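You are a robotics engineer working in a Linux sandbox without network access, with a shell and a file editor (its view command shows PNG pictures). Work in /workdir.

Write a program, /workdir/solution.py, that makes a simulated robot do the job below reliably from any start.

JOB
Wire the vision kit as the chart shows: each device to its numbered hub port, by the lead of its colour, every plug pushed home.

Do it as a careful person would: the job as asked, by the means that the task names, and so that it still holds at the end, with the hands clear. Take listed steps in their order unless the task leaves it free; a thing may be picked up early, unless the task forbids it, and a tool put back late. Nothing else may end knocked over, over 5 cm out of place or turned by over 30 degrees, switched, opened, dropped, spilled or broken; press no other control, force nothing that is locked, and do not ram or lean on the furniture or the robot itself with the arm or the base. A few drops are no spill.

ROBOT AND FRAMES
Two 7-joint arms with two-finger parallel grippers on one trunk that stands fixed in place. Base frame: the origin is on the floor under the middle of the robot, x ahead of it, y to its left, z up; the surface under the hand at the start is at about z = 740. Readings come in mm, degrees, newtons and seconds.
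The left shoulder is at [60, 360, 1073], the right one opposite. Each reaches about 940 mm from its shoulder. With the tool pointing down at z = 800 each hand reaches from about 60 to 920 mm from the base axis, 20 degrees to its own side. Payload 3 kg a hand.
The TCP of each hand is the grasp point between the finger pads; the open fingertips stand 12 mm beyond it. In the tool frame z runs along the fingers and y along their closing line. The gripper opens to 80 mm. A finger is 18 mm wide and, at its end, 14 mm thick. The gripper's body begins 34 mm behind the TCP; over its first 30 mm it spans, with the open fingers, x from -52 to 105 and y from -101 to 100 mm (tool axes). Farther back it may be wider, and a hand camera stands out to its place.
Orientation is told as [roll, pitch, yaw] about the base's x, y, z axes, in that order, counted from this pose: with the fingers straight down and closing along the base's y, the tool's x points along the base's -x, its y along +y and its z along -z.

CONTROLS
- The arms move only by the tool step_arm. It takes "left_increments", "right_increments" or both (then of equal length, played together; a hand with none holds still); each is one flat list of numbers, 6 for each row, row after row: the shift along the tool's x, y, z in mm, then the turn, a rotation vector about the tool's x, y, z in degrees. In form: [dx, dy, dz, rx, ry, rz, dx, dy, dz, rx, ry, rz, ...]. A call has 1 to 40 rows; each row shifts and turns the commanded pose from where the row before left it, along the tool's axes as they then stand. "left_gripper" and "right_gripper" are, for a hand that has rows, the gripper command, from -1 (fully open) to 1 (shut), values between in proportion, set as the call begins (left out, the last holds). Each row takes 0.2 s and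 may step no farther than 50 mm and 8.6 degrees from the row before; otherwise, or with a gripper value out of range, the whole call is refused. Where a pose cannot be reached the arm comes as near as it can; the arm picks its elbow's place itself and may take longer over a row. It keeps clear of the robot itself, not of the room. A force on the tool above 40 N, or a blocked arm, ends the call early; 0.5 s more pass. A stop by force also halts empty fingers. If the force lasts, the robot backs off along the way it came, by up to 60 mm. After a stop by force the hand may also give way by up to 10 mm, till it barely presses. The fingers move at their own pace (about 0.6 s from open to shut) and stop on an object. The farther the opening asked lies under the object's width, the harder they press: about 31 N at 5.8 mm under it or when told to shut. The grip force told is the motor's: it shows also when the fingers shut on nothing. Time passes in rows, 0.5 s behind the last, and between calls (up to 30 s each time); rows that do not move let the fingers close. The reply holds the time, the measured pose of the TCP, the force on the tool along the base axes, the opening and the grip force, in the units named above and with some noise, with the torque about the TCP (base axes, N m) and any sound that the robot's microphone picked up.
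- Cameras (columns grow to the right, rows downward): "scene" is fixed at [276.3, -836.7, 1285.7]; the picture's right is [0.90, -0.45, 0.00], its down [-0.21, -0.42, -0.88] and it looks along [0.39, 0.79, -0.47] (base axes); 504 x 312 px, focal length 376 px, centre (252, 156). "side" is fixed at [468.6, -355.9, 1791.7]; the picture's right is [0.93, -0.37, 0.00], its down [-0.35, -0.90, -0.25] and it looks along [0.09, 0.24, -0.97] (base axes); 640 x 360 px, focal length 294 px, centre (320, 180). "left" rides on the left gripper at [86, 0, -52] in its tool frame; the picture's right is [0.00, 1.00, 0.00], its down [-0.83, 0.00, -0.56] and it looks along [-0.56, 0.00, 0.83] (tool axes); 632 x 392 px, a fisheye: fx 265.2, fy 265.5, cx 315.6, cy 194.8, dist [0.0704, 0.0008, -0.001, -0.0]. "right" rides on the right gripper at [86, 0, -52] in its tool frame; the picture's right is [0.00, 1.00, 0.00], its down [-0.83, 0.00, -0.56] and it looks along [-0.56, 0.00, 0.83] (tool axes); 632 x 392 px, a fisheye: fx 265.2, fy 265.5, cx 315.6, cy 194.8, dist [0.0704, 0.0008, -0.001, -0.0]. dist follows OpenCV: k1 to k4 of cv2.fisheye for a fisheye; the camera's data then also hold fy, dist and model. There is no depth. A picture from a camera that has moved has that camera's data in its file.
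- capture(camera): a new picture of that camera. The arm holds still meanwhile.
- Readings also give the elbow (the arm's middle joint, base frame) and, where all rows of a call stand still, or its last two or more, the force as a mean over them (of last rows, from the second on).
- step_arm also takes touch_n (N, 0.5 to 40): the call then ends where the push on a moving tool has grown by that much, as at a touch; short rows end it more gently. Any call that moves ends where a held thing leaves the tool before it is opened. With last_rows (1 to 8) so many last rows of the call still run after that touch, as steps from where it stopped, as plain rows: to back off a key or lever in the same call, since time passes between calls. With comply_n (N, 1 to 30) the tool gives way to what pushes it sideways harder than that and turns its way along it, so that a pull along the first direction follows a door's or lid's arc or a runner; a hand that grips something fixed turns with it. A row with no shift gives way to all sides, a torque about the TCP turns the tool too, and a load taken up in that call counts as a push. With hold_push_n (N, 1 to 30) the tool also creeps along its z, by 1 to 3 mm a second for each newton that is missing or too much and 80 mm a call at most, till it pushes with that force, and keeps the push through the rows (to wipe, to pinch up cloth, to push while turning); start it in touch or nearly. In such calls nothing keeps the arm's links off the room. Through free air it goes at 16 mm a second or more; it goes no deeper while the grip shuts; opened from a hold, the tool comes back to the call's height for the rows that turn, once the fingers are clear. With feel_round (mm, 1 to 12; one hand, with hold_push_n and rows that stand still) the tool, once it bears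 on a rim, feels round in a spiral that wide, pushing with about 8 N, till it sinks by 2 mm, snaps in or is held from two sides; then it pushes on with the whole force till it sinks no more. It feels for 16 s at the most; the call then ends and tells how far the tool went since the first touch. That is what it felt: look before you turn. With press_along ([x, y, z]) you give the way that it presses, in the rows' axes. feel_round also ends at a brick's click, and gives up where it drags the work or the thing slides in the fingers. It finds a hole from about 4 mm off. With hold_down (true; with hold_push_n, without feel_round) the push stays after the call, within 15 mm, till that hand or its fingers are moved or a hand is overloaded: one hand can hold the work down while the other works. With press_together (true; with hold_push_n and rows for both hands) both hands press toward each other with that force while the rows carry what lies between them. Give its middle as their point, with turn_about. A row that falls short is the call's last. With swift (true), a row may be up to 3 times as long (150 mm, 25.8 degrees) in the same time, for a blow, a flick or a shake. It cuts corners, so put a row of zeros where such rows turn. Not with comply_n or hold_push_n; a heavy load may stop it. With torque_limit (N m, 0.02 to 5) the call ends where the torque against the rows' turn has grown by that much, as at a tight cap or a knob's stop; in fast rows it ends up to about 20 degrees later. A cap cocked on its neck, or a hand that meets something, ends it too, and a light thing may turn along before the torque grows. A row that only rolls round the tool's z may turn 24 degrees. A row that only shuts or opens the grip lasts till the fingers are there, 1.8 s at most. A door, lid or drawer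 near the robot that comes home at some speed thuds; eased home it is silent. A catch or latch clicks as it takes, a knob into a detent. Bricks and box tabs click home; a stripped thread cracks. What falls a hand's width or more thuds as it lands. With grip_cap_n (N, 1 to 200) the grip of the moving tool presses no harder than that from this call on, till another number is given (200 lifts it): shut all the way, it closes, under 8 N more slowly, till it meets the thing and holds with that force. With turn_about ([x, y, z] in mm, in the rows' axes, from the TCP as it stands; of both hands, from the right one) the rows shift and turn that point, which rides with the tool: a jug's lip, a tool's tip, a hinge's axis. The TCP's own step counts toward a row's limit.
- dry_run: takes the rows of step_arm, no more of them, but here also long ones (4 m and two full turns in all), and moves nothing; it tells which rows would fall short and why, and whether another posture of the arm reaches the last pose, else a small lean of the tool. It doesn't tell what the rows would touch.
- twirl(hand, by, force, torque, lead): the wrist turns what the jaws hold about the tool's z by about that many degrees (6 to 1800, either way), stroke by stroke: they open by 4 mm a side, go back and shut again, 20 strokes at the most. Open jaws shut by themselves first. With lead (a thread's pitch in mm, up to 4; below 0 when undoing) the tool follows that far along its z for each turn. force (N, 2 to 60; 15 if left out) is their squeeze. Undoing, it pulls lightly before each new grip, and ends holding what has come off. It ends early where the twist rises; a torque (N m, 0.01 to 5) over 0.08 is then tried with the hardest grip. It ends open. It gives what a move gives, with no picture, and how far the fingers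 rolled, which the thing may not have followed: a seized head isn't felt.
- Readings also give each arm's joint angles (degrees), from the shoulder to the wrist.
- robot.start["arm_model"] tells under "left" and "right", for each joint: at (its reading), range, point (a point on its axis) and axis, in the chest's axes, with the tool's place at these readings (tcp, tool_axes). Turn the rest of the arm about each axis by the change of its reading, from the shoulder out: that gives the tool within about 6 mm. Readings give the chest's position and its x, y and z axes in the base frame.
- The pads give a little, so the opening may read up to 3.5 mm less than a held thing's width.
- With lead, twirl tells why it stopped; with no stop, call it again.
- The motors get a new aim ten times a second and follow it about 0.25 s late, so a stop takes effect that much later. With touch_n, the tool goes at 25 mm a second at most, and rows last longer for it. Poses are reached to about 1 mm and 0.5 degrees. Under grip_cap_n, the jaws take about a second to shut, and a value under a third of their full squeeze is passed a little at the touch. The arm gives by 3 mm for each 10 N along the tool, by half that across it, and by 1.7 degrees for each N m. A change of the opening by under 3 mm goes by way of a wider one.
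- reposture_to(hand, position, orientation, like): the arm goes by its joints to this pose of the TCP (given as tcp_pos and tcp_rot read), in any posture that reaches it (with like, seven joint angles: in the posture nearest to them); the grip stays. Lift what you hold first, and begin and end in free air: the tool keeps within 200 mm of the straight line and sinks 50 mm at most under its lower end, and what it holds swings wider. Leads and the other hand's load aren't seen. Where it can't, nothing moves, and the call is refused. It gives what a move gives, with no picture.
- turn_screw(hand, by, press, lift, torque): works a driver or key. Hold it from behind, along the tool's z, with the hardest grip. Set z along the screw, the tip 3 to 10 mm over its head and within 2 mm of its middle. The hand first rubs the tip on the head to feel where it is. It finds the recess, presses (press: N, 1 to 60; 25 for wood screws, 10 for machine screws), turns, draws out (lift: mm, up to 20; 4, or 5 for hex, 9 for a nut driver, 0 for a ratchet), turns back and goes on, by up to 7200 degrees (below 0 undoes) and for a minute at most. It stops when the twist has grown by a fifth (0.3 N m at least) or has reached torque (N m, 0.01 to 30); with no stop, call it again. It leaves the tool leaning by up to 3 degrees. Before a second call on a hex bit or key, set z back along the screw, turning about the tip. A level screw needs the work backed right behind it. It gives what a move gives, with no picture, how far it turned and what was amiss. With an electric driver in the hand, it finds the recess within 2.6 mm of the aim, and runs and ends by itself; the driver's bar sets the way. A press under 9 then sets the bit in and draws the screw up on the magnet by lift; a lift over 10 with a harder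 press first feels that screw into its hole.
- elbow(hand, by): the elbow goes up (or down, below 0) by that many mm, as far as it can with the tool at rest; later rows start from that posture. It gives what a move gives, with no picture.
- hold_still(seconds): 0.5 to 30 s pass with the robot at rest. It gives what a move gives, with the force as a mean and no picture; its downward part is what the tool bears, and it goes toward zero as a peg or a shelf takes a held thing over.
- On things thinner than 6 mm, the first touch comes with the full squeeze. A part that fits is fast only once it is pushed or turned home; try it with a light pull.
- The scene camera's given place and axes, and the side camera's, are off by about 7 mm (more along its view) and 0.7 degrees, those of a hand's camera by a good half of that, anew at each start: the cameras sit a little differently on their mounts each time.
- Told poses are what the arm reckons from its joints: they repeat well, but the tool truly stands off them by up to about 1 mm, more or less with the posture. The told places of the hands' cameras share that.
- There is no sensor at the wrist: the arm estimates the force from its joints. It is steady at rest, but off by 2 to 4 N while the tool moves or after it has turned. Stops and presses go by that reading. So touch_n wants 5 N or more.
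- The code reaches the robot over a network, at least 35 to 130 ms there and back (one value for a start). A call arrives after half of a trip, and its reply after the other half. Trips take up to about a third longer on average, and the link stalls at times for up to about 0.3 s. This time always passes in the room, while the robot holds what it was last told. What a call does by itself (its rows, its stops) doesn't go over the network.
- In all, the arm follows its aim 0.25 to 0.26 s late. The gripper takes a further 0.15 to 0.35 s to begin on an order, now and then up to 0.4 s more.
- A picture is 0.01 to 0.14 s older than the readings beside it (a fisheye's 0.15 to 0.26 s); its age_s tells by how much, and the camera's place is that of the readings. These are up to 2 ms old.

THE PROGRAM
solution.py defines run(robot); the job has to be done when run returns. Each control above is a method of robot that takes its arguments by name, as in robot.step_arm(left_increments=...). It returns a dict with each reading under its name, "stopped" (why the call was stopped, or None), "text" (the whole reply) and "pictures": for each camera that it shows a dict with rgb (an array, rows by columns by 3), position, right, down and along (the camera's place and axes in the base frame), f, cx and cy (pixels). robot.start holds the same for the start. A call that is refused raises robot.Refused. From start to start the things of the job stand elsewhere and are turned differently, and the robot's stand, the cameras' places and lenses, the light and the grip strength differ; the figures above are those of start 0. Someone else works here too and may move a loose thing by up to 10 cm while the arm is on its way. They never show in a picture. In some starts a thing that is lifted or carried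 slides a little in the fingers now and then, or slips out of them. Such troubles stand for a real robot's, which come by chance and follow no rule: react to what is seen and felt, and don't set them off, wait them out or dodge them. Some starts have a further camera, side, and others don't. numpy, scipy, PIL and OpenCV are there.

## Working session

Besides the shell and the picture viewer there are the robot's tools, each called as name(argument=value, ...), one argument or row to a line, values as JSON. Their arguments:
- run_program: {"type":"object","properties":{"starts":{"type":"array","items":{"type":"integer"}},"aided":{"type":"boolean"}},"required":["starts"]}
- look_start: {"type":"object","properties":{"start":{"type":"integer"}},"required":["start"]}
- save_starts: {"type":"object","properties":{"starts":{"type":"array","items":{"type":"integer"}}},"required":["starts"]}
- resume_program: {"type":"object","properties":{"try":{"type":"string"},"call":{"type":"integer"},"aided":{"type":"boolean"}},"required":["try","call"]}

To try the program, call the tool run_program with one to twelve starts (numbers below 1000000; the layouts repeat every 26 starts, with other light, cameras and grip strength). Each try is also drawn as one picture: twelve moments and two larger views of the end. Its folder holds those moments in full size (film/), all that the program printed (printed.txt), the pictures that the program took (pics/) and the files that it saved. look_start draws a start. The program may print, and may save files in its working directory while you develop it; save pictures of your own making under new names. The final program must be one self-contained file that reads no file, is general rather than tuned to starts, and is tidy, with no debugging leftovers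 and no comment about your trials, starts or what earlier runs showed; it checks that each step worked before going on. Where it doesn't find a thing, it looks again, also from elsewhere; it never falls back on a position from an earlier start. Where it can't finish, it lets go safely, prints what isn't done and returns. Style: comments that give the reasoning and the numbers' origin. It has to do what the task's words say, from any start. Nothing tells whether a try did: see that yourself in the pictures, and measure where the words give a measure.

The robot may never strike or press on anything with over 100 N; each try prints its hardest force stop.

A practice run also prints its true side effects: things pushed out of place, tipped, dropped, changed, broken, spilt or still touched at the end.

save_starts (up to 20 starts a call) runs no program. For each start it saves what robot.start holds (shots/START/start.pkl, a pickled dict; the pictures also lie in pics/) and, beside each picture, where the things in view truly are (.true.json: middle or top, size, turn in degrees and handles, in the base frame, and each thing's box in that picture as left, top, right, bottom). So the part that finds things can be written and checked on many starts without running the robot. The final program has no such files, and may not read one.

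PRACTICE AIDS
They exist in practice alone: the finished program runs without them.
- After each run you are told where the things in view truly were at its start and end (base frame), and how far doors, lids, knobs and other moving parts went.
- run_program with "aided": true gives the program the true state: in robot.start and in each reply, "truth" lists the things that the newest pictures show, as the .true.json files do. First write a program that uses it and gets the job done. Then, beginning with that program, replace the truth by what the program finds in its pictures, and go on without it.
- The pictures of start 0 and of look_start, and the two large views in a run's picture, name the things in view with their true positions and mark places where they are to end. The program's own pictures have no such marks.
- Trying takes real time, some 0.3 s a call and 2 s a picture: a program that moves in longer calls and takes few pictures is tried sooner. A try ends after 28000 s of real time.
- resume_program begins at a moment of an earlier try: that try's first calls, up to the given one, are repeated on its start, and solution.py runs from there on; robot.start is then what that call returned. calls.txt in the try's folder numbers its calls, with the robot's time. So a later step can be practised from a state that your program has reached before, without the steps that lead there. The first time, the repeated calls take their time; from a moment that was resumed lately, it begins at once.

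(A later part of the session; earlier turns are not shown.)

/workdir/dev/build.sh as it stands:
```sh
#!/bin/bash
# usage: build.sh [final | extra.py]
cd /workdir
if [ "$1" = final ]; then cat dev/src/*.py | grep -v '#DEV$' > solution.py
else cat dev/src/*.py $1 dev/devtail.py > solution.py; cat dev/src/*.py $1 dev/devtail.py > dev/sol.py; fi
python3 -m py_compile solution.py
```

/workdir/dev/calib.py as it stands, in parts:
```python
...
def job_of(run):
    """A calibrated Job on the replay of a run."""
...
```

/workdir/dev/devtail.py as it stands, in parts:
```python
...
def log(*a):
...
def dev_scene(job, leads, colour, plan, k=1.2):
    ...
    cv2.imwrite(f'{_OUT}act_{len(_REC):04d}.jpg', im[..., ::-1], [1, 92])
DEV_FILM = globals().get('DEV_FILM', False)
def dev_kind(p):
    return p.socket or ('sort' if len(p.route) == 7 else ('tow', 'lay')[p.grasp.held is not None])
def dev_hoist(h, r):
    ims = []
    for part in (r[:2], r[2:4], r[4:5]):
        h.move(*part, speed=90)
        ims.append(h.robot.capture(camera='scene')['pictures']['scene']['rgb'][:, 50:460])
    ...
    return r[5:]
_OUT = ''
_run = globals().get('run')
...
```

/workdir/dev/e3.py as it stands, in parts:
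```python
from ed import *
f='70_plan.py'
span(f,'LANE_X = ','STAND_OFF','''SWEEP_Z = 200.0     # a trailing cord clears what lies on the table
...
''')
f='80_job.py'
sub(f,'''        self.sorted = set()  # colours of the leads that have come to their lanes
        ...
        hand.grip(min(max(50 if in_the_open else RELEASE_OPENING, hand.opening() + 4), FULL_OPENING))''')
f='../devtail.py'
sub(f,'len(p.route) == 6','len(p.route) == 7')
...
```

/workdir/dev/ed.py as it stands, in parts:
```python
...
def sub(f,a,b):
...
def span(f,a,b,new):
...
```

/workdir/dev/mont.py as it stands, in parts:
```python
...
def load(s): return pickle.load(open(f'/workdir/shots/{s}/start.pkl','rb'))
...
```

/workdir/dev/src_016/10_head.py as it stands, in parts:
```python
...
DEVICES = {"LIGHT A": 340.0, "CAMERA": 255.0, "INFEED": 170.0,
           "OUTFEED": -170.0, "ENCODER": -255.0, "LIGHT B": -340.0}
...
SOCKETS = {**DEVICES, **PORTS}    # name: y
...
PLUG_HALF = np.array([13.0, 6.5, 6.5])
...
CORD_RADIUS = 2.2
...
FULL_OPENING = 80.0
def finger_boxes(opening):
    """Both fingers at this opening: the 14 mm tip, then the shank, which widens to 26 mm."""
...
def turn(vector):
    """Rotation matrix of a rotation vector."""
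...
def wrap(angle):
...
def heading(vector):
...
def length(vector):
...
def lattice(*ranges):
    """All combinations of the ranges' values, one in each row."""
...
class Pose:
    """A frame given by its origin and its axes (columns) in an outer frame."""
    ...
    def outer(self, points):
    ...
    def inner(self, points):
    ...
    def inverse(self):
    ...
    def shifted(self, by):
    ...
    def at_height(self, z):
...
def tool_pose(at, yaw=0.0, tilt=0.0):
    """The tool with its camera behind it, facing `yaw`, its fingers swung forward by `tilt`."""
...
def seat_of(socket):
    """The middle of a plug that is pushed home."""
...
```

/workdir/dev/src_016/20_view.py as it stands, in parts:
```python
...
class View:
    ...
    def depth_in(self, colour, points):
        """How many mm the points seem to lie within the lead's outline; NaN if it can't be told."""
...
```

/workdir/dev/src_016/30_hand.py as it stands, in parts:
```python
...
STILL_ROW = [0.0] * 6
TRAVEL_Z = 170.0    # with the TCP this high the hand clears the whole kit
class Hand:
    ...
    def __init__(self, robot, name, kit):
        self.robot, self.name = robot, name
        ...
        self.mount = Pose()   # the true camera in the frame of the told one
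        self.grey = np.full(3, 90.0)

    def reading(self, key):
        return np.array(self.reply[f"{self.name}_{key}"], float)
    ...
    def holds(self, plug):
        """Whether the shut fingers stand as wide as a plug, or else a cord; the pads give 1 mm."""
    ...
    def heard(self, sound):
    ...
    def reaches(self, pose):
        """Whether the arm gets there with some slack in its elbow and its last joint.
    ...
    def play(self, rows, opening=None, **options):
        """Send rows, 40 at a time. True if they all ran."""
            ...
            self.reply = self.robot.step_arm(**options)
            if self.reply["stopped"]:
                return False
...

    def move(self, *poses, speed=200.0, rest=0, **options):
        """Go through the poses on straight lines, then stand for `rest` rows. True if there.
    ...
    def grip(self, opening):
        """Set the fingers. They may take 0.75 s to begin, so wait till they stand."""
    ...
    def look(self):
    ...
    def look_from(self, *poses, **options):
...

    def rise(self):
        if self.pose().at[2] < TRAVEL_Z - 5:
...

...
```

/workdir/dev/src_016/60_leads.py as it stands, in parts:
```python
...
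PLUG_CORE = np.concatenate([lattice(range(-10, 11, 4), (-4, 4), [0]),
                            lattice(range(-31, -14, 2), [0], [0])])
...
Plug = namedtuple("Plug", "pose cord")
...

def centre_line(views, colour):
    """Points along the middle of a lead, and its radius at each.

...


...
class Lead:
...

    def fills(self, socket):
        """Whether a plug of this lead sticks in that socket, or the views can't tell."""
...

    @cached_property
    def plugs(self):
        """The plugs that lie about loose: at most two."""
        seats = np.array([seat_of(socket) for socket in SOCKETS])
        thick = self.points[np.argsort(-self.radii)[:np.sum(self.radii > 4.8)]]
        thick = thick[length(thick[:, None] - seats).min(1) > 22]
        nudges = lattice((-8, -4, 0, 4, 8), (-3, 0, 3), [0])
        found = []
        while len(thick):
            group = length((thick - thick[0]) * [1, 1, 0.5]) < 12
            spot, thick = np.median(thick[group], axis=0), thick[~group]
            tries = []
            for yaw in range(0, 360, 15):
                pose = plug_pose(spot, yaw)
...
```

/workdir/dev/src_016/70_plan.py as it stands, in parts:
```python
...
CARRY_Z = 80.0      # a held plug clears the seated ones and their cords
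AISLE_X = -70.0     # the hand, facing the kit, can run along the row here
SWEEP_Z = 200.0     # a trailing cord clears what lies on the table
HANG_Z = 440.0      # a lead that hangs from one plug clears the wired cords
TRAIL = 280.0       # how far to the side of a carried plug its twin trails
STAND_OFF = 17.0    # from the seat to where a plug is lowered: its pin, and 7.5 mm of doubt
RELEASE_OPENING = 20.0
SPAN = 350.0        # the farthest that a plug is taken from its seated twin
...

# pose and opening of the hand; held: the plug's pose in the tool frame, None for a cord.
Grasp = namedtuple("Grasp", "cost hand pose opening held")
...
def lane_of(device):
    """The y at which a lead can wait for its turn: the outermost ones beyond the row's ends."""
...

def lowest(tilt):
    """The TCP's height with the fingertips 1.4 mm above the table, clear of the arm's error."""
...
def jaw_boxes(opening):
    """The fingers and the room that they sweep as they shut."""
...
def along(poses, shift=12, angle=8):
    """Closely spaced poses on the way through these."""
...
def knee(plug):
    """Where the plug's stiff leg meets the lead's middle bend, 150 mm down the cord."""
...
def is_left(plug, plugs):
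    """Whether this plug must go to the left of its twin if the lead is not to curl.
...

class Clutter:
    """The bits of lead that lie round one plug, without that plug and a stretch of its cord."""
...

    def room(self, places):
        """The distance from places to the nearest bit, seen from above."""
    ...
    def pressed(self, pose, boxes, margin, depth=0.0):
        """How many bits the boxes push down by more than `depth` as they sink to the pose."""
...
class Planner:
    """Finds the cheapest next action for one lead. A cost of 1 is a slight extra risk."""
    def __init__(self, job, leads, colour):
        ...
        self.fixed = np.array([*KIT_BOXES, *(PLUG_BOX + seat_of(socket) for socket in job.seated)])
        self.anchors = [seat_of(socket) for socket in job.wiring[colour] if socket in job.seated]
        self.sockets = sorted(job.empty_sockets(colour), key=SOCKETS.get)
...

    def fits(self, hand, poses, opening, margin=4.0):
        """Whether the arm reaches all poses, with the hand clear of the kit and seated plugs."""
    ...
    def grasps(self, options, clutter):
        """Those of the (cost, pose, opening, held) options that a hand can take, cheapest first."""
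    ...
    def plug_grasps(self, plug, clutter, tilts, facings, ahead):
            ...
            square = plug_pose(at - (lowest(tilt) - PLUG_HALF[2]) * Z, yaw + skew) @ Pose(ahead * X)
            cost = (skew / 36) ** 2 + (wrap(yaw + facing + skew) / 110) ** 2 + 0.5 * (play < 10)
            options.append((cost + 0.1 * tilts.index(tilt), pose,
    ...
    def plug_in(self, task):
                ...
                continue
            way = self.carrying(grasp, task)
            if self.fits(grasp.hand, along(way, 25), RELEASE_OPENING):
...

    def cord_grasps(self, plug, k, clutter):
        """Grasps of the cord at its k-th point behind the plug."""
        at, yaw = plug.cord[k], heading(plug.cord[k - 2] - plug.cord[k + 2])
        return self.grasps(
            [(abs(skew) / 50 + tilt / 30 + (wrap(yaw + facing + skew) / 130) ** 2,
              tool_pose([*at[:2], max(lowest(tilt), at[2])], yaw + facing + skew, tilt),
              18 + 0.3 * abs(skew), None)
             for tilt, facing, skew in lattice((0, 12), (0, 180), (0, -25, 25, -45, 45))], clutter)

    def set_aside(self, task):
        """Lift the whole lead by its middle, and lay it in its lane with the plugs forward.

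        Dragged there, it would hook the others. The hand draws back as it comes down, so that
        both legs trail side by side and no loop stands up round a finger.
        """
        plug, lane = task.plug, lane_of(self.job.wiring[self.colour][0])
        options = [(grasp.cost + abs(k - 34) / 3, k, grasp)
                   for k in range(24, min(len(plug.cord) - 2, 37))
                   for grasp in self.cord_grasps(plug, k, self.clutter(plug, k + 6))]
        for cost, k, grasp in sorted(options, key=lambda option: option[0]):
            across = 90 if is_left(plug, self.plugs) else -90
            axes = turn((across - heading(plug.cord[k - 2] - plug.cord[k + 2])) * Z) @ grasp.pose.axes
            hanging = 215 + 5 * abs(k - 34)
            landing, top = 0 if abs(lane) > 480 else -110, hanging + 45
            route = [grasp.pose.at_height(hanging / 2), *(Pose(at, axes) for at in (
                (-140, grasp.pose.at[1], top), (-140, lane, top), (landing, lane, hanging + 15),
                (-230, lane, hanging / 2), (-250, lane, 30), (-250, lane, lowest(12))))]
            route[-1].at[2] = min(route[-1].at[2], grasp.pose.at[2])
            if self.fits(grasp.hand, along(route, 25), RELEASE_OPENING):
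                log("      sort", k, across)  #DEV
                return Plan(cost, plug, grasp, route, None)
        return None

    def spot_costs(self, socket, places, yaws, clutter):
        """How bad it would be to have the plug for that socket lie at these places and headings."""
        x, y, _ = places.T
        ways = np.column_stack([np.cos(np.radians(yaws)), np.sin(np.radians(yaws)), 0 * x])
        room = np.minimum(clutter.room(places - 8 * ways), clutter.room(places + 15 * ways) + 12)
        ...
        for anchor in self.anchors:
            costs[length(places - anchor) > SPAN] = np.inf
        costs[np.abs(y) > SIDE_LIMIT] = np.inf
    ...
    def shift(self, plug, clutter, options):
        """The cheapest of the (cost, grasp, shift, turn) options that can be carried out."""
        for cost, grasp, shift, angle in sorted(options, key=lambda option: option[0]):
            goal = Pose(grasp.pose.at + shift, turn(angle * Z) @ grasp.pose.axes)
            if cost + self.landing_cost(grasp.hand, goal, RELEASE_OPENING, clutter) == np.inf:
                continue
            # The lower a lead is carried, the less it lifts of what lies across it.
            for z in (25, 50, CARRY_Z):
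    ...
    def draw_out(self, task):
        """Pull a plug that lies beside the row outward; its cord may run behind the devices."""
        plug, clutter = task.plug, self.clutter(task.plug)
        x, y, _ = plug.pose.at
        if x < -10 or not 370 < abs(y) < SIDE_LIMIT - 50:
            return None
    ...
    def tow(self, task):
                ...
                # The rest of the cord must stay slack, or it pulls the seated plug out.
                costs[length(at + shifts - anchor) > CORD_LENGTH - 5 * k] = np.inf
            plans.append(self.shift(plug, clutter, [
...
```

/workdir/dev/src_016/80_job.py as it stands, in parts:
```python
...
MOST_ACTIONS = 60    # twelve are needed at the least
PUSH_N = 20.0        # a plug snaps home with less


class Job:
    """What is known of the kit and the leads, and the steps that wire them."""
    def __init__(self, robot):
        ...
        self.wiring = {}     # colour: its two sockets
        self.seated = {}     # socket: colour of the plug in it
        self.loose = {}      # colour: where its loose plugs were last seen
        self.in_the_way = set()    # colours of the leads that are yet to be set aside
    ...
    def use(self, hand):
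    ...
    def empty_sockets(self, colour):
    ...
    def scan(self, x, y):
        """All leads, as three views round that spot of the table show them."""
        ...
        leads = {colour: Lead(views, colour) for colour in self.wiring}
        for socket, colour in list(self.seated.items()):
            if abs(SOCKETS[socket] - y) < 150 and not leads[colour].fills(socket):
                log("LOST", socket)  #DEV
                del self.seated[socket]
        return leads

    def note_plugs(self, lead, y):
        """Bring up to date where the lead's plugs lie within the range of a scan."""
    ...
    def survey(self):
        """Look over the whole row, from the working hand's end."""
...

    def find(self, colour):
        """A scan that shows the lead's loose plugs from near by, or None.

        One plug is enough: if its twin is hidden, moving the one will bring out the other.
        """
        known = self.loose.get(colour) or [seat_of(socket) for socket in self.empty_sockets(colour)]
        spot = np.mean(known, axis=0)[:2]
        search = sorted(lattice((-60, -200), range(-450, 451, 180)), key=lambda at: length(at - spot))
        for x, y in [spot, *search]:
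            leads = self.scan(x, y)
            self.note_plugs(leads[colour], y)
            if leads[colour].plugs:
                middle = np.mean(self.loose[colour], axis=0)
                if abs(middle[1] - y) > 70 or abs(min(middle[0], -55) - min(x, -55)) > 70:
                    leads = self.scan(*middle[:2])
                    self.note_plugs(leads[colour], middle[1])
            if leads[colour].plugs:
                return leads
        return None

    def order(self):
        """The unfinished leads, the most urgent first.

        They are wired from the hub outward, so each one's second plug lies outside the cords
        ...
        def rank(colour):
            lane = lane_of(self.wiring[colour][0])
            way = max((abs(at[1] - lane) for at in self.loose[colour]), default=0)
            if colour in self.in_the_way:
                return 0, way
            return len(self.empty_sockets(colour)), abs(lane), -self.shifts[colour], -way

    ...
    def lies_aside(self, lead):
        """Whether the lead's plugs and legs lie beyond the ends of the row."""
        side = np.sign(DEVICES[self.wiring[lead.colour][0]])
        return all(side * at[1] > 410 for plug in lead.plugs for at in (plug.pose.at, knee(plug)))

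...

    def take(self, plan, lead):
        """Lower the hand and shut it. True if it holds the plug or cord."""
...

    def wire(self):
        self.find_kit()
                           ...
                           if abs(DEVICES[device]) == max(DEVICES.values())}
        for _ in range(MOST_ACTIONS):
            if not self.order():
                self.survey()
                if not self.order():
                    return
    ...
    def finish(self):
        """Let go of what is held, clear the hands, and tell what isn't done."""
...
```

View /workdir/view/a.png

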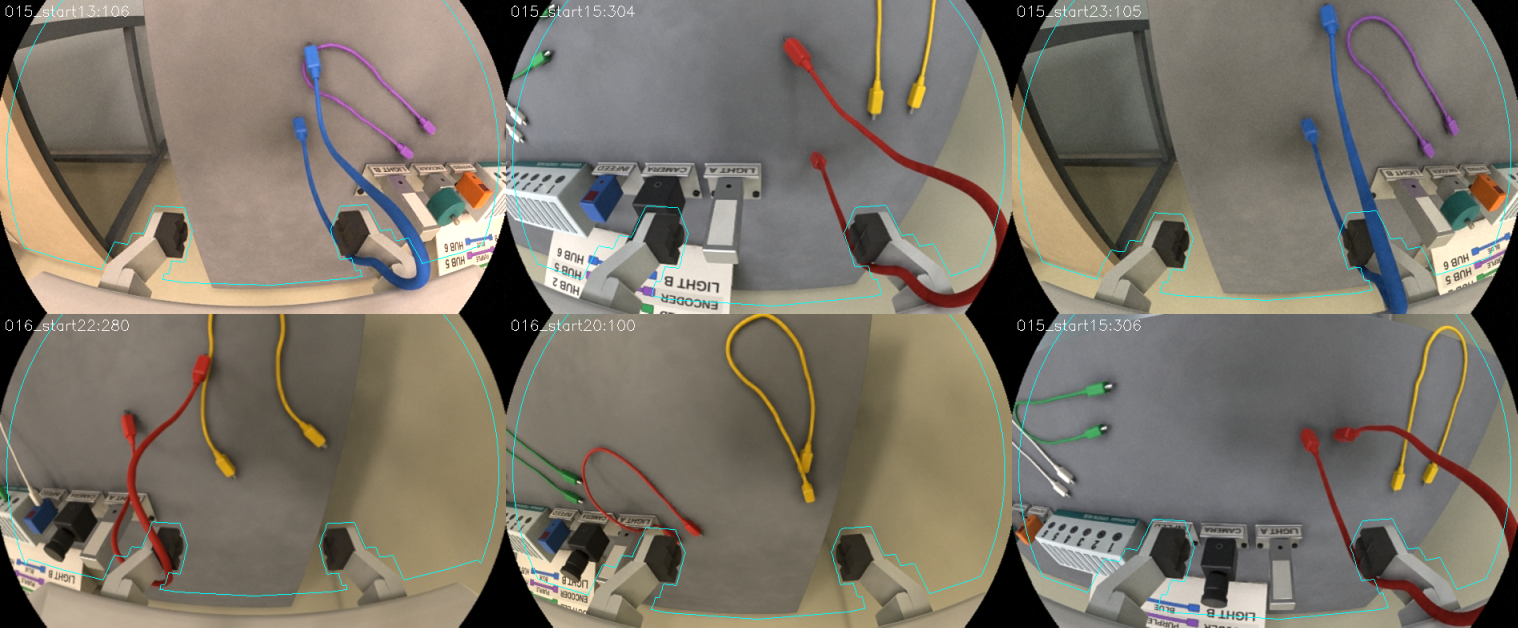

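```bash
cd /workdir/dev && cat > e1.py <<'E'
from ed import *
P='70_plan.py'; J='80_job.py'
sub('60_leads.py','''    def fills(self, socket):''','''    @cached_property
    def bits(self):
        """The points with their radii. A lead gives a dense line; lone points are mismatches."""
        dense = cKDTree(self.points).query_ball_point(self.points, 6, return_length=True) > 3
        return np.column_stack([self.points, np.clip(self.radii, CORD_RADIUS, PLUG_HALF[1])])[dense]

    def lies_under(self, colour):
        """Whether most views show that other lead running over this one's cord."""
        cord = np.concatenate([np.linspace(plug.cord[:-1], plug.cord[1:], 6).reshape(-1, 3)
                               for plug in self.plugs])
        return np.mean([np.any(view.depth_in(colour, cord) > 1) for view in self.views]) > 0.5

    def fills(self, socket):''')
span(P,'# pose and opening of the hand;','def lowest(','''# Where a lead can wait for its turn, by its device's y: the place where its plugs touch down,
# and where its middle is then drawn to. That is 250 mm off, so that its legs trail taut.
LANES = {340: ((0, 535), (-250, 535)), 255: ((-50, 290), (-255, 425)), 170: ((-50, 120), (-255, 255))}

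# pose and opening of the hand; held: the plug's pose in the tool frame, None for a cord.
Grasp = namedtuple("Grasp", "cost hand pose opening held")
# route: the hand's poses after the grasp; socket: where they lead, None for the table;
# release: the opening to let go with.
Plan = namedtuple("Plan", "cost plug grasp route socket release", defaults=[None, RELEASE_OPENING])
# hoist: whether the whole lead is to be lifted on the way, or its other plug left to trail.
Task = namedtuple("Task", "cost plug socket hoist")


''')
span(P,'class Clutter:','    def room(','''def spine(plug, cord_points):
    """Points along a plug and the first stretch of its cord, with the radius at each."""
    axis = plug.pose.outer(lattice(range(-20, 21, 5), [0], [0]))
    points = np.vstack([axis, plug.cord[:cord_points]])
    return np.column_stack([points, np.where(length(points - plug.pose.at) < 8, PLUG_HALF[1], CORD_RADIUS)])


class Clutter:
    """Bits of lead that the hand has to mind."""

    def __init__(self, *bits):
        bits = np.vstack([np.zeros((0, 4)), *bits])
        self.points, self.radii = bits[:, :3], bits[:, 3]
        self.tree = cKDTree(bits[:, :2])

''')
span(P,'        self.anchors = [seat_of','    def fits(','''        self.anchors = [socket for socket in job.wiring[colour] if socket in job.seated]
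        self.sockets = sorted(job.empty_sockets(colour), key=SOCKETS.get)
        self.plugs = leads[colour].plugs[:len(self.sockets)]
        self.others = [lead for lead in leads.values() if lead.colour != colour]

    def best(self):
        """Do what is due if that can be done well; else bring the lead to where it can."""
        shifts, plans = self.job.shifts[self.colour], []
        if self.anchors:
            actions = {self.plug_in: 0, self.lay: 5, self.tow: 6}
            plans = [plan._replace(cost=16 - 3 * shifts) for plan in [self.hang_anew()] if plan]
        elif self.colour in self.job.in_the_way:
            actions = {self.set_aside: 0, self.tow: 5, self.lay: 6}
        else:
            # Moved by a plug, its bend would hook a loose lead that lies across it.
            hooks = self.plugs and any(self.leads[self.colour].lies_under(lead.colour) for lead in self.others
                        if len(self.job.empty_sockets(lead.colour)) == 2)
            if hooks: log("    UNDER")  #DEV
            actions = {self.plug_in: 0, self.draw_out: 4, self.lay: 5, self.tow: 6,
                       self.set_aside: -4 if hooks and not shifts else 7}
        tasks = sorted(map(self.task, self.plugs), key=lambda task: task.cost)
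        for (action, cost), task in itertools.product(actions.items(), tasks):
            cost += tasks[0].cost if action == self.set_aside else task.cost
            if all(plan.cost > cost for plan in plans) and (plan := action(task)):
                plans.append(plan._replace(cost=plan.cost + cost))
        log("    plans", [(round(float(t.cost), 1), t.socket, t.hoist) for t in tasks], [(round(float(p.cost), 1), dev_kind(p), int(p.plug.pose.at[1])) for p in plans])  #DEV
        return min(plans, key=lambda plan: plan.cost, default=None)

    def twin_side(self, socket):
        """Which way along y the lead's other socket lies."""
        return np.sign(np.mean([SOCKETS[end] for end in self.job.wiring[self.colour]]) - SOCKETS[socket])

    def task(self, plug):
        """Where that plug is to go, and how, so that its twin comes to lie in the open."""
        if self.anchors:
            return Task(0, plug, self.sockets[0], False)
        socket = self.sockets[1 if is_left(plug, self.plugs) else 0]
        side, others = self.twin_side(socket), Clutter(*(lead.bits for lead in self.others))
        # A hoisted plug swings, so it may come down anywhere along this stretch.
        spots = lattice([-150], SOCKETS[socket] + side * np.arange(140, TRAIL, 20))
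        tasks = [Task(2 + np.maximum(50 - others.room(spots), 0).mean() / 4, plug, socket, True)]
        for x, y, _ in (twin.pose.at for twin in self.plugs if twin is not plug):
            aside = side * (y - SOCKETS[socket])
            if 120 < aside < (np.inf if x < -10 else TRAIL):
                spots = lattice([x], SOCKETS[socket] + side * np.linspace(min(aside, TRAIL), aside, 20))
                tasks.append(Task(max(35 - others.room(spots).min(), 0) / 8, plug, socket, False))
        return min(tasks, key=lambda task: task.cost)

    def clutter(self, plug, cord_points=12):
        """All that lies about, without this plug and the first stretch of its cord."""
        stretch, own = Clutter(spine(plug, cord_points)), self.leads[self.colour].bits
        bits = [own[stretch.room(own) > 8], *(lead.bits for lead in self.others)]
        for twin in (spine(twin, 20) for twin in self.plugs if twin is not plug):
            # Where the other end touches this one, one colour can't show which is on top.
            twin[:, 2] = np.maximum(twin[:, 2], plug.pose.at[2] + PLUG_HALF[2])
            bits += [twin[stretch.room(twin) <= 8]] * 3
        return Clutter(*bits)

''')
span(P,'            way = self.carrying(grasp, task)','    def cord_grasps(','''            if plan := self.carrying(grasp, task, [], home):
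                return plan
        return None

    def hang_anew(self):
        """Pull the seated plug out and hoist the lead; that draws its twin out of any corner."""
        socket, grasp = self.anchors[0], self.job.seated[self.anchors[0]]
        task, out = Task(0, seated_plug(socket), socket, True), grasp.pose.shifted(-30 * X)
        plans = (self.carrying(grasp._replace(hand=hand), task, [out], grasp.pose)
                 for hand in (grasp.hand, *self.job.hands) if hand.reaches(grasp.pose))
        return next(filter(None, plans), None)

    def carrying(self, grasp, task, first, home):
        """The plan to carry the plug from the grasp, by the first poses, to before its socket.

        A hoisted lead is brought down in an arc, so that its other plug trails on a taut cord.
        """
        start = [grasp.pose, *first][-1]
        (x, y, _), goal, lift = start.at, SOCKETS[task.socket], TRAVEL_Z
        if task.hoist:
            places = [(-120, y, HANG_Z)] + [
                (AISLE_X - 30 * np.cos(angle), goal + self.twin_side(task.socket) * 370 * (1 - np.sin(angle)),
                 CARRY_Z + (HANG_Z - CARRY_Z) * np.cos(angle)) for angle in np.radians([0, 22, 45, 67])]
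        elif self.anchors:
            places, lift = [(min(x, AISLE_X), y, CARRY_Z)], CARRY_Z
        else:
            places = [(-110, y, SWEEP_Z), (-110, goal, SWEEP_Z)]
        way = [start.at_height(lift),
               *(Pose(at, grasp.held.axes.T) for at in [*places, (AISLE_X, goal, CARRY_Z)])]
        if not self.fits(grasp.hand, along(way, 25), RELEASE_OPENING):
            return None
        ready = home.shifted(-STAND_OFF * X)
        return Plan(grasp.cost, task.plug, grasp, [*first, *way, ready.at_height(CARRY_Z), ready], task.socket)

''')
span(P,'    def cord_grasps(','    def spot_costs(','''    def cord_grasps(self, plug, k, clutter):
        """Grasps of the cord at its k-th point behind the plug, where no finger treads on it."""
        at, yaw = plug.cord[k], heading(plug.cord[k - 2] - plug.cord[k + 2])
        own, options = Clutter(self.leads[self.colour].bits), []
        for tilt, facing, skew in lattice((0, 12), (0, 180), (0, -25, 25, -45, 45)):
            pose = tool_pose([*at[:2], max(lowest(tilt), at[2])], yaw + facing + skew, tilt)
            opening = 18 + 0.35 * abs(skew)
            trodden = own.pressed(pose, finger_boxes(opening)[:2], 0.0)
            options.append((abs(skew) / 50 + tilt / 30 + (wrap(yaw + facing + skew) / 130) ** 2
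                            + min(trodden, 3), pose, opening, None))
        return self.grasps(options, clutter)

    def set_aside(self, task):
        """Lift the whole lead by its middle, and lay it in its lane with the plugs forward.

        Dragged there, it would hook the others. The hand draws back as it comes down, so that
        both legs trail side by side and no loop stands up round a finger.
        """
        plug, device_y = task.plug, DEVICES[self.job.wiring[self.colour][0]]
        touch, end = np.multiply(LANES[abs(device_y)], [1, np.sign(device_y)])
        across = heading(touch - end) + (90 if is_left(plug, self.plugs) else -90)
        options = [(grasp.cost + abs(k - 34) / 3, k, grasp)
                   for k in range(24, min(len(plug.cord) - 2, 37))
                   for grasp in self.cord_grasps(plug, k, self.clutter(plug, k + 6))]
        for cost, k, grasp in sorted(options, key=lambda option: option[0]):
            axes = turn((across - heading(plug.cord[k - 2] - plug.cord[k + 2])) * Z) @ grasp.pose.axes
            hanging = 215 + 5 * abs(k - 34)
            route = [grasp.pose.at_height(hanging / 2), *(Pose(at, axes) for at in (
                (-140, grasp.pose.at[1], hanging + 45), (-140, touch[1], hanging + 45),
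                (*touch, hanging + 15), (*(0.08 * touch + 0.92 * end), hanging / 2), (*end, 30),
                (*end, min(lowest(12), grasp.pose.at[2]))))]
            if self.fits(grasp.hand, along(route, 25), RELEASE_OPENING):
                log("      sort", k, across)  #DEV
                return Plan(cost, plug, grasp, route, release=60)
        return None

''')
sub(P,"costs[length(places - anchor) > SPAN]","costs[length(places - seat_of(anchor)) > SPAN]")
sub(P,"costs[length(at + shifts - anchor) >","costs[length(at + shifts - seat_of(anchor)) >")
sub(P,'''that can be carried out."""
        for cost, grasp, shift, angle''','''that can be carried out."""
        wired = Clutter(*(lead.bits for lead in self.others if not self.job.empty_sockets(lead.colour)))
        for cost, grasp, shift, angle''')
sub(P,'''            # The lower a lead is carried,''','''            # A cord that is towed across a wired one may scoop it up and pull its plugs out.
            if not (grasp.held or self.job.daring) and any(
                    wired.pressed(pose.at_height(0), jaw_boxes(4), 0.0) > 2 for pose in along([grasp.pose, goal])):
                continue
            # The lower a lead is carried,''')
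sub(P,"return Plan(cost, plug, grasp, route, None)","return Plan(cost, plug, grasp, route)")
sub(P,'''        """Pull a plug that lies beside the row outward; its cord may run behind the devices."""
        plug, clutter = task.plug, self.clutter(task.plug)
        x, y, _ = plug.pose.at
        if x < -10 or not''','''        """Pull a plug that lies beside the row outward, if its cord runs behind the devices."""
        plug, clutter = task.plug, self.clutter(task.plug)
        x, y, _ = plug.pose.at
        if x < -10 or knee(plug)[0] < -40 or not''')
sub(P,"cost = (skew / 36) ** 2 +","cost = abs(skew / 34) ** 3 +")
sub('60_leads.py','''def centre_line(''','''def seated_plug(socket):
    return Plug(Pose(seat_of(socket)), None)


def centre_line(''')
# hand
sub('30_hand.py','''        self.grey = np.full(3, 90.0)
''','''        self.grey = np.full(3, 90.0)
        self.popped = False   # whether a plug was heard to come out as this hand moved
''')
sub('30_hand.py','''            if self.reply["stopped"]:''','''            self.popped |= self.heard("pop")
            if self.reply["stopped"]:''')
# job
sub(J,'''        self.seated = {}     # socket: colour of the plug in it
''','''        self.seated = {}     # socket: the grasp with which its plug was pushed home
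''')
sub(J,'''        for socket, colour in list(self.seated.items()):
            if abs(SOCKETS[socket] - y) < 150 and not leads[colour].fills(socket):
                log("LOST", socket)  #DEV
                del self.seated[socket]
''','''        for colour, sockets in self.wiring.items():
            for socket in self.seated.keys() & sockets:
                if abs(SOCKETS[socket] - y) < 150 and not leads[colour].fills(socket):
                    log("LOST", socket)  #DEV
                    del self.seated[socket]
''')
span(J,'    def find(self, colour):','    def order(','''    def find(self, colour):
        """A scan that shows the lead's loose plugs from near by, if any does.

        One plug is enough: if its twin is hidden, moving the one will bring out the other.
        """
        known = self.loose.get(colour) or [seat_of(socket) for socket in self.empty_sockets(colour)]
        spots = np.vstack([np.mean(known, axis=0)[:2], lattice((-60, -200), range(-450, 451, 180))])
        for socket in self.seated.keys() & self.wiring[colour]:
            spots[0, 1] = np.clip(spots[0, 1], SOCKETS[socket] - TRAIL, SOCKETS[socket] + TRAIL)
            spots = spots[np.abs(spots[:, 1] - SOCKETS[socket]) < SPAN]
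        for x, y in sorted(spots, key=lambda at: length(at - spots[0])):
            leads = self.scan(x, y)
            self.note_plugs(leads[colour], y)
            if leads[colour].plugs:
                middle = np.mean(self.loose[colour], axis=0)
                if abs(middle[1] - y) > 70 or abs(min(middle[0], -55) - min(x, -55)) > 70:
                    leads = self.scan(*middle[:2])
                    self.note_plugs(leads[colour], middle[1])
            if leads[colour].plugs:
                break
        return leads

''')
sub(J,'''            lane = lane_of(self.wiring[colour][0])
            way = max((abs(at[1] - lane) for at in self.loose[colour]), default=0)''','''            y = DEVICES[self.wiring[colour][0]]
            way = max((abs(at[1] - y) for at in self.loose[colour]), default=0)''')
sub(J,"abs(lane), -self.shifts","abs(y), -self.shifts")
sub(J,'''        return all(side * at[1] > 410 for plug in lead.plugs for at in (plug.pose.at, knee(plug)))''',
'''        places = [at for plug in lead.plugs for at in (plug.pose.at, knee(plug))]
        return min((side * at[1] for at in places), default=0) > 410''')
span(J,'    def take(self','    def wire(self','''    def take(self, plug, grasp, colour):
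        """Lower the hand and shut it. True if it holds the plug or cord."""
        _, hand, pose, opening, held = grasp
        self.use(hand).rise()
        self.tried.append(pose)
        up = -pose.axes[:, 2] if plug.cord is None else Z    # a seated plug may be held aslant
        hover = pose.shifted(75 * up)
        view = hand.look_from(hover.at_height(TRAVEL_Z), hover, opening=opening)
        target = plug.pose.outer(PLUG_CORE) if held else plug.cord[length(plug.cord - pose.at) < 20]
        depths = view.depth_in(colour, target)
        log("    hover", np.nanmean(depths), np.mean(depths < -2.5), np.isnan(depths).mean())  #DEV
        if np.mean(depths < -2.5) > 0.3:
            return False    # it has been moved since the scan
        if not (hand.move(pose.shifted(22 * up), speed=70) and hand.move(pose, speed=25, touch_n=9)):
            log("    blocked at", hand.pose().at - pose.at, hand.reading("force"))  #DEV
            if length(hand.pose().at - pose.at) > 2.5:
                return False
        log("    down", hand.pose().at - pose.at, hand.reading("force"))  #DEV
        if hand.pose().at[2] > pose.at[2] + 0.3:
            hand.move(pose, rest=1, touch_n=9)
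        hand.grip(0)
        log("    grip", hand.opening(), hand.reading("finger_force"), hand.pose().at - pose.at, hand.reading("force"))  #DEV
        return hand.holds(held)

    def let_go(self, colour, opening=RELEASE_OPENING):
        """Open, wider still above the cords, and rise; shed the lead if it hangs on a finger."""
        hand, low = self.hand, self.hand.pose()
        hand.grip(min(max(opening, hand.opening() + 4), FULL_OPENING))
        hand.move(low.shifted(20 * Z), speed=60)
        hand.move(low.shifted(60 * Z), speed=50, opening=min(hand.opening() + 14, FULL_OPENING))
        for _ in range(3):
            finger = hand.hooked_finger(colour)
            if not finger:
                return
            log("HOOKED", finger)  #DEV
            self.shed(finger)

    def shed(self, finger):
        """Lay the lead down with that finger uppermost, and slip the finger out of its loop."""
        hand = self.hand
        x, y, _ = hand.pose().at
        level = tool_pose((min(x, -170), y, 90), heading(hand.pose().axes[:, 1]) - 90)
        rolled = level @ Pose(axes=turn(-45 * finger * X))
        hand.move(level.at_height(TRAVEL_Z), rolled, rolled.shifted(50 * finger * level.axes[:, 1]),
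                  level.at_height(TRAVEL_Z), speed=80, opening=FULL_OPENING)

    def set_down(self, route):
        """Carry what is held along the route, till it touches the table."""
        hand = self.hand
        if not hand.move(*route[:-1], speed=90):
            route = [hand.pose().at_height(route[-1].at[2])]
        log("    carried", hand.opening())  #DEV
        if hand.opening() > 1:
            hand.move(route[-1].shifted(1.5 * Z), speed=25, touch_n=8)

    def push_home(self, route):
        """Carry the plug to before its socket, feel for the hole and push. True if it snaps in."""
        hand, ready = self.hand, route[-1]
        if not (hand.move(*route[:-1], speed=120) and hand.holds(plug=True)):
            return False
        for reach in (4, 8):
            if not (hand.move(ready, speed=50) and hand.holds(plug=True)):
                return False
            hand.look()  #DEV
            hand.play([STILL_ROW] * 3, hold_push_n=PUSH_N, feel_round=reach,
                      press_along=ready.axes[0].tolist())
            log("    push", hand.pose().at - ready.at - STAND_OFF * X, hand.opening(), hand.reading("force"), [v for k, v in hand.reply.items() if "first touch" in k])  #DEV
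            if hand.heard("snap"):
                return True
        return False

    def leave_seated(self, socket, grasp):
        """Let go of a plug that is home, and back off along the fingers so as not to brush it."""
        hand = self.hand
        hand.grip(RELEASE_OPENING)
        self.seated[socket] = grasp._replace(pose=hand.pose(), opening=RELEASE_OPENING)
        hand.move(hand.pose() @ Pose(-60 * Z), speed=80)

    def deliver(self, plan, colour):
        """Plug the held plug in, or else lay it before its socket to take it afresh."""
        if self.push_home(plan.route):
            self.leave_seated(plan.socket, plan.grasp)
            return True
        log("FAILED push")  #DEV
        back = self.hand.pose().shifted(-25 * X)
        spot = Pose((-110, back.at[1], lowest(28)), plan.grasp.held.axes.T)
        self.set_down([back, back.at_height(max(back.at[2], CARRY_Z)), spot.at_height(CARRY_Z), spot])
        self.let_go(colour)
        return False

    def try_seat(self, socket, colour):
        """Pull lightly at a seated plug; if it gives, push it home again."""
        plug, grasp = seated_plug(socket), self.seated[socket]
        hand = grasp.hand
        if not self.take(plug, grasp, colour):
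            log("FAILED try", socket)  #DEV
            self.let_go(colour)
            return
        hand.play([STILL_ROW] * 6, hold_push_n=PULL_N, press_along=(-grasp.pose.axes[0]).tolist())
        log("TRIED", socket, hand.pose().at - grasp.pose.at, hand.reading("force"))  #DEV
        if hand.pose().at[0] > grasp.pose.at[0] - 3:
            self.leave_seated(socket, grasp)
        else:
            del self.seated[socket]
            self.deliver(Plan(0, plug, grasp, [grasp.pose.shifted(-STAND_OFF * X)] * 2, socket), colour)

    def recheck(self):
        """A pull on a cord may unlatch a plug and leave it in its hole, so try those still there."""
        self.survey()
        for colour, sockets in self.wiring.items():
            for socket in self.seated.keys() & sockets:
                self.try_seat(socket, colour)
        for hand in self.hands:
            hand.popped = False

    def act(self, colour):
        """Do one thing toward wiring that lead. False if nothing can be done for it now."""
        leads = self.find(colour)
        if colour in self.in_the_way and (self.lies_aside(leads[colour]) or self.shifts[colour] > 5):
            dev_scene(self, leads, colour, None)  #DEV
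            self.in_the_way.remove(colour)
            self.shifts[colour] = 0
            return True
        plan = Planner(self, leads, colour).best()
        dev_scene(self, leads, colour, plan)  #DEV
        if not plan:
            return False
        hand, place = plan.grasp.hand, plan.plug.pose.at
        if not self.take(plan.plug, plan.grasp, colour):
            log("FAILED take")  #DEV
            self.let_go(colour)
            return True
        self.loose[colour] = [at for at in self.loose[colour] if at is not place]
        if self.seated.pop(plan.socket, None):
            hand.move(plan.route[0], speed=25)
            hand.popped = False
        if plan.socket and self.deliver(plan, colour):
            self.shifts[colour] = 0
            return True
        if not plan.socket:
            self.shifts[colour] += 1
            self.set_down(plan.route)
            self.let_go(colour, plan.release)
        self.loose[colour] = [hand.pose().outer(plan.grasp.pose.inner(place)) * [1, 1, 0]]
        return True

''')
sub(J,'''        for _ in range(MOST_ACTIONS):
''','''        for _ in range(MOST_ACTIONS):
            if any(hand.popped for hand in self.hands):
                self.recheck()
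''')
sub(J,'''PUSH_N = 20.0        # a plug snaps home with less
''','''PUSH_N = 20.0        # a plug snaps home with less
PULL_N = 4.0         # a latched plug holds twice as much
''')
sub('30_hand.py','''    def rise(self):''','''    def hooked_finger(self, colour):
        """Rise, and tell on which finger (-1 or 1 along the tool's y) that lead hangs, else 0.

        What hangs there covers the same pixels of the hand's outline from any place.
        """
        riding = True
        for lift in (0, 40):
            view = self.look_from(self.pose().at_height(TRAVEL_Z + lift).shifted(-lift * X))
            riding = riding & view.leads[colour] & view.hidden
            if riding.sum() < 100:
                return 0
        return np.sign(np.median(np.nonzero(riding)[1]) - self.lens.centre[0])

    def rise(self):''')
sub('../devtail.py',"    return p.socket or (","    return p.socket and p.socket + '!' * (p.plug.cord is None) or (")
span('../devtail.py','def dev_hoist',"_OUT = ''",'')
sub('../devtail.py',"DEV_FILM = globals().get('DEV_FILM', False)\n",'')
E
python3 e1.py && ./build.sh dev/x1.py && python3 t_plan.py 016_start4 016_start22 016_start20 016_start3 015_start13 2>&1 | cut -c1-220
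```

```text
016_start4 yellow       sort 34 90.0
016_start4 yellow       sort 33 -90.0
016_start4 yellow     plans [(0.0, 'LIGHT A', False), (4.0, 'HUB 1', True)] [(0.7, 'sort', 106), (2.3, 'sort', 72)]
016_start4 blue       sort 24 -90.0
016_start4 blue       sort 34 90.0
016_start4 blue     plans [(0.0, 'LIGHT B', False), (7.4, 'HUB 6', True)] [(8.1, 'sort', -151), (1.4, 'sort', -117)]
016_start4 green     UNDER
016_start4 green       sort 34 -56.63363399894044
016_start4 green       sort 33 123.36636600105956
016_start4 green     plans [(1.2, 'OUTFEED', False), (12.3, 'HUB 2', True)] [(1.9, 'OUTFEED', 165), (-2.7, 'sort', 165), (-2.3, 'sort', 213)]
016_start4 red       sort 30 56.63363399894044
016_start4 red     plans [(2.1, 'HUB 3', False), (10.7, 'CAMERA', True)] [(18.7, 'lay', 345), (18.8, 'tow', 345), (11.6, 'sort', 345)]
016_start4 purple     UNDER
016_start4 purple       sort 34 123.36636600105956
016_start4 purple       sort 34 -56.63363399894044
016_start4 purple     plans [(0.0, 'HUB 5', False), (12.2, 'ENCODER', True)] [(12.2, 'ENCODER', -250), (7.5, 'lay', -201), (11.9, 'tow', -201), (-3.8, 'sort', -201), (-3.7, 'sort', -250)]
016_start22 yellow       sort 33 90.0
016_start22 yellow     plans [(2.4, 'LIGHT A', False), (6.7, 'HUB 1', True)] [(3.6, 'sort', 124)]
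016_start22 blue       sort 34 -90.0
016_start22 blue       sort 33 90.0
016_start22 blue     plans [(0.0, 'LIGHT B', False), (9.5, 'HUB 6', True)] [(1.3, 'sort', -164), (0.5, 'sort', -116)]
016_start22 green     UNDER
016_start22 green       sort 34 123.36636600105956
016_start22 green     plans [(4.1, 'OUTFEED', False), (11.8, 'HUB 2', True)] [(7.2, 'OUTFEED', 192), (3.7, 'sort', 207)]
016_start22 red       sort 34 56.63363399894044
016_start22 red     plans [(0.0, 'HUB 3', False), (12.6, 'CAMERA', True)] [(15.9, 'CAMERA', 354), (13.1, 'tow', 342), (7.9, 'sort', 354)]
016_start22 purple     plans [(0.0, 'HUB 5', False), (12.4, 'ENCODER', True)] [(0.0, 'HUB 5', -244)]
016_start20 yellow       sort 33 90.0
016_start20 yellow     plans [(0.0, 'LIGHT A', False), (4.9, 'HUB 1', True)] [(1.4, 'sort', 130)]
016_start20 blue       sort 26 -90.0
016_start20 blue       sort 35 90.0
016_start20 blue     plans [(2.5, 'LIGHT B', False), (9.3, 'HUB 6', True)] [(7.1, 'sort', -198), (3.4, 'sort', -172)]
016_start20 green       sort 35 -56.63363399894044
016_start20 green       sort 33 123.36636600105956
016_start20 green     plans [(4.3, 'OUTFEED', False), (8.4, 'HUB 2', True)] [(13.4, 'lay', 216), (15.2, 'lay', 240), (15.1, 'tow', 216), (12.0, 'sort', 216), (12.1, 'sort', 240)]
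016_start20 red       sort 34 56.63363399894044
016_start20 red     plans [(4.6, 'HUB 3', True), (12.1, 'CAMERA', True)] [(19.9, 'lay', 431), (20.4, 'tow', 431), (12.2, 'sort', 431)]
016_start20 purple     plans [(0.0, 'HUB 5', False), (12.6, 'ENCODER', True)] [(0.6, 'HUB 5', -265)]
016_start3 yellow       sort 34 90.0
016_start3 yellow       sort 34 -90.0
016_start3 yellow     plans [(0.0, 'LIGHT A', False), (4.0, 'HUB 1', True)] [(0.8, 'sort', 128), (0.3, 'sort', 88)]
016_start3 blue       sort 33 -90.0
016_start3 blue       sort 34 90.0
016_start3 blue     plans [(0.0, 'LIGHT B', False), (4.0, 'HUB 6', True)] [(0.4, 'sort', -167), (0.4, 'sort', -138)]
016_start3 green     plans [(2.6, 'OUTFEED', False), (11.5, 'HUB 2', True)] [(3.2, 'OUTFEED', 193)]
016_start3 red     plans [(9.2, 'HUB 3', True), (11.1, 'CAMERA', True)] [(19.1, 'lay', 408)]
016_start3 purple     plans [(0.0, 'HUB 5', False), (11.6, 'ENCODER', True)] [(2.0, 'HUB 5', -253)]
015_start13 yellow       sort 34 90.0
015_start13 yellow       sort 34 -90.0
015_start13 yellow     plans [(0.0, 'LIGHT A', False), (9.9, 'HUB 1', True)] [(0.9, 'sort', 120), (0.3, 'sort', 77)]
015_start13 blue       sort 34 90.0
015_start13 blue       sort 34 -90.0
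015_start13 blue     plans [(2.1, 'HUB 6', True), (2.4, 'LIGHT B', False)] [(2.5, 'sort', -143), (2.4, 'sort', -184)]
015_start13 green     plans [(4.3, 'OUTFEED', False), (11.7, 'HUB 2', True)] [(8.2, 'OUTFEED', 182)]
015_start13 red     plans [(2.1, 'HUB 3', False), (11.1, 'CAMERA', True)] [(5.2, 'HUB 3', 380)]
015_start13 purple     plans [(2.3, 'HUB 5', False), (11.7, 'ENCODER', True)] [(3.4, 'HUB 5', -294)]
```

```bash
cd /workdir/dev && cat > xr_base.py <<'E'
import pickle as _p2, types as _ty
def resumed(robot, cases):
    """A Job on a resumed run, with that run's calibration."""
    def miss(c):
        q = _p2.load(open(f'/workdir/runs/{c[0]}/rec.pkl','rb'))[1][c[1]-1][2]
        return sum(np.abs(np.subtract(q[k], robot.start[k])).sum() for k in ('left_tcp_pos','right_tcp_pos','time_s'))
    case = min(cases, key=miss); start, rec = _p2.load(open(f'/workdir/runs/{case[0]}/rec.pkl','rb'))
    job = Job(_ty.SimpleNamespace(start=start))
    for h,(k,m) in zip(job.hands,_p2.load(open(f'/workdir/runs/{case[0]}/calib.pkl','rb'))):
        h.kit,h.mount,h.robot,h.reply=Pose(*k),Pose(*m),robot,robot.start
    job.wiring={'yellow':('LIGHT A','HUB 1'),'red':('CAMERA','HUB 3'),'white':('INFEED','HUB 4'),'green':('OUTFEED','HUB 2'),'purple':('ENCODER','HUB 5'),'blue':('LIGHT B','HUB 6')}
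    job.loose={c:[] for c in job.wiring}
    for i,(n,kw,q) in enumerate(rec[:case[1]]):
        if n=='step_arm': job.hand=job.hands['right_increments' in kw]
        if isinstance(q,dict) and 'snap' in str(q.get('heard')):
            h=job.hand; h.reply=rec[i+1][2]; pose=h.pose(); h.reply=robot.start
            s=min(SOCKETS,key=lambda s:abs(SOCKETS[s]-pose.at[1]))
            roll=-32*np.sign(SOCKETS[s])*s.startswith('LIGHT')
            job.seated[s]=Grasp(0,h,pose,RELEASE_OPENING,pose.inverse()@Pose(seat_of(s),turn(roll*X)))
    log(case, miss(case))
    return job, case
E
cat xr_base.py - > xr.py <<'E'
CASES=[('016_start22',277,'red'),('015_start13',103,'blue'),('015_start15',301,'red'),('015_start23',102,'blue'),('016_start10',431,'recheck'),('016_start20',494,'hang')]
def run(robot):
    job,case=resumed(robot,CASES); hand=job.hand
    if case[2]=='recheck': job.recheck()
    elif case[2]=='hang':
        for _ in range(3):
            if job.empty_sockets('yellow'): job.act('yellow')
    else:
        for _ in range(3):
            f=hand.hooked_finger(case[2]); log('hooked',f); robot.capture(camera='scene')
            if not f: break
            job.shed(f)
    job.finish()
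E
python3 -c "
from calib import *
for r in ('016_start10','016_start20'): job_of(r)"
./build.sh dev/xr.py; for a in 016_start22:277 015_start13:103 015_start15:301 015_start23:102 016_start20:494; do grep -h -A1 -B1 "^ *${a#*:}\b" ../runs/${a%:*}/calls.txt | cut -c1-100; echo; done
```

```text
276 467.7 s step_arm
277 469.1 s step_arm
278 470.3 s step_arm

102 151.1 s step_arm
103 152.5 s step_arm
104 153.7 s step_arm

300 413.1 s step_arm
301 414.4 s step_arm
302 415.6 s step_arm

101 152.8 s step_arm
102 154.2 s step_arm
103 155.4 s step_arm

493 801.6 s step_arm
494 802.6 s step_arm
495 806.0 s step_arm
```

resume_program(
  try="runs/015_start13",
  call=103,
)

```text
start 13: the program ran to its end; ended at 158 s after 6 calls; force stops 0; side effects: vision blue lead is still touched; picture: runs/017_start13/film.png
truly, at the start (base frame, mm): yellow lead middle [628.0, -4.0, 743.0]; yellow plug middle [720.0, 70.0, 746.0], turned -63.0 degrees; yellow plug middle [742.0, 28.0, 746.0], turned -63.0 degrees; red lead middle [684.0, 228.0, 743.0]; red plug middle [699.0, 346.0, 746.0], turned -19.0 degrees; red plug middle [744.0, 330.0, 746.0], turned -19.0 degrees; white lead middle [612.0, -154.0, 743.0]; white plug middle [687.0, -63.0, 746.0], turned -51.0 degrees; white plug middle [717.0, -100.0, 746.0], turned -51.0 degrees; green lead middle [570.0, 112.0, 743.0]; green plug middle [668.0, 177.0, 746.0], turned -68.0 degrees; green plug middle [686.0, 132.0, 746.0], turned -68.0 degrees; purple lead middle [688.0, -457.0, 743.0]; purple plug middle [723.0, -344.0, 746.0], turned -29.0 degrees; purple plug middle [765.0, -368.0, 746.0], turned -29.0 degrees; blue lead middle [615.0, -274.0, 743.0]
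truly, at the end (base frame, mm): yellow lead middle [585.0, 471.0, 743.0]; yellow plug middle [683.0, 474.0, 746.0], turned -122.0 degrees; yellow plug middle [705.0, 411.0, 746.0], turned -102.0 degrees; red lead middle [684.0, 228.0, 743.0]; red plug middle [699.0, 346.0, 746.0], turned -19.0 degrees; red plug middle [744.0, 330.0, 746.0], turned -19.0 degrees; white lead middle [612.0, -154.0, 743.0]; white plug middle [687.0, -63.0, 746.0], turned -51.0 degrees; white plug middle [717.0, -100.0, 746.0], turned -51.0 degrees; green lead middle [570.0, 112.0, 743.0]; green plug middle [668.0, 177.0, 746.0], turned -68.0 degrees; green plug middle [686.0, 132.0, 746.0], turned -68.0 degrees; purple lead middle [687.0, -457.0, 743.0]; purple plug middle [723.0, -344.0, 746.0], turned -29.0 degrees; purple plug middle [765.0, -368.0, 746.0], turned -29.0 degrees; blue lead middle [438.0, -392.0, 1000.0]
Not done: yellow plug in LIGHT A, yellow plug in HUB 1, red plug in CAMERA, red plug in HUB 3, white plug in INFEED, white plug in HUB 4, green plug in OUTFEED, green plug in HUB 2, purple plug in ENCODER, purple plug in HUB 5, blue plug in LIGHT B, blue plug in HUB 6
```

resume_program(
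  try="runs/015_start23",
  call=102,
)

```text
start 23: the program ran to its end; ended at 160 s after 6 calls; force stops 0; side effects: vision blue lead is still touched; picture: runs/018_start23/film.png
truly, at the start (base frame, mm): yellow lead middle [616.0, -10.0, 743.0]; yellow plug middle [717.0, 51.0, 746.0], turned -71.0 degrees; yellow plug middle [733.0, 6.0, 746.0], turned -71.0 degrees; red lead middle [551.0, 212.0, 743.0]; red plug middle [643.0, 287.0, 746.0], turned -62.0 degrees; red plug middle [665.0, 245.0, 746.0], turned -62.0 degrees; white lead middle [599.0, -200.0, 743.0]; white plug middle [675.0, -111.0, 746.0], turned -52.0 degrees; white plug middle [705.0, -149.0, 746.0], turned -52.0 degrees; green lead middle [673.0, 17.0, 748.0]; green plug middle [695.0, 130.0, 746.0], turned -23.0 degrees; green plug middle [739.0, 112.0, 746.0], turned -23.0 degrees; purple lead middle [665.0, -479.0, 743.0]; purple plug middle [719.0, -374.0, 746.0], turned -39.0 degrees; purple plug middle [756.0, -404.0, 746.0], turned -39.0 degrees; blue lead middle [633.0, -365.0, 743.0]
truly, at the end (base frame, mm): yellow lead middle [585.0, 421.0, 743.0]; yellow plug middle [687.0, 438.0, 746.0], turned -111.0 degrees; yellow plug middle [706.0, 361.0, 746.0], turned -105.0 degrees; red lead middle [551.0, 212.0, 743.0]; red plug middle [643.0, 287.0, 746.0], turned -62.0 degrees; red plug middle [665.0, 245.0, 746.0], turned -62.0 degrees; white lead middle [599.0, -200.0, 743.0]; white plug middle [675.0, -111.0, 746.0], turned -52.0 degrees; white plug middle [705.0, -149.0, 746.0], turned -52.0 degrees; green lead middle [642.0, 16.0, 746.0]; green plug middle [661.0, 113.0, 746.0], turned -39.0 degrees; green plug middle [737.0, 112.0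, 747.0], turned -38.0 degrees; purple lead middle [664.0, -479.0, 743.0]; purple plug middle [719.0, -374.0, 746.0], turned -39.0 degrees; purple plug middle [756.0, -404.0, 746.0], turned -39.0 degrees; blue lead middle [440.0, -383.0, 1001.0]
Not done: yellow plug in LIGHT A, yellow plug in HUB 1, red plug in CAMERA, red plug in HUB 3, white plug in INFEED, white plug in HUB 4, green plug in OUTFEED, green plug in HUB 2, purple plug in ENCODER, purple plug in HUB 5, blue plug in LIGHT B, blue plug in HUB 6
```

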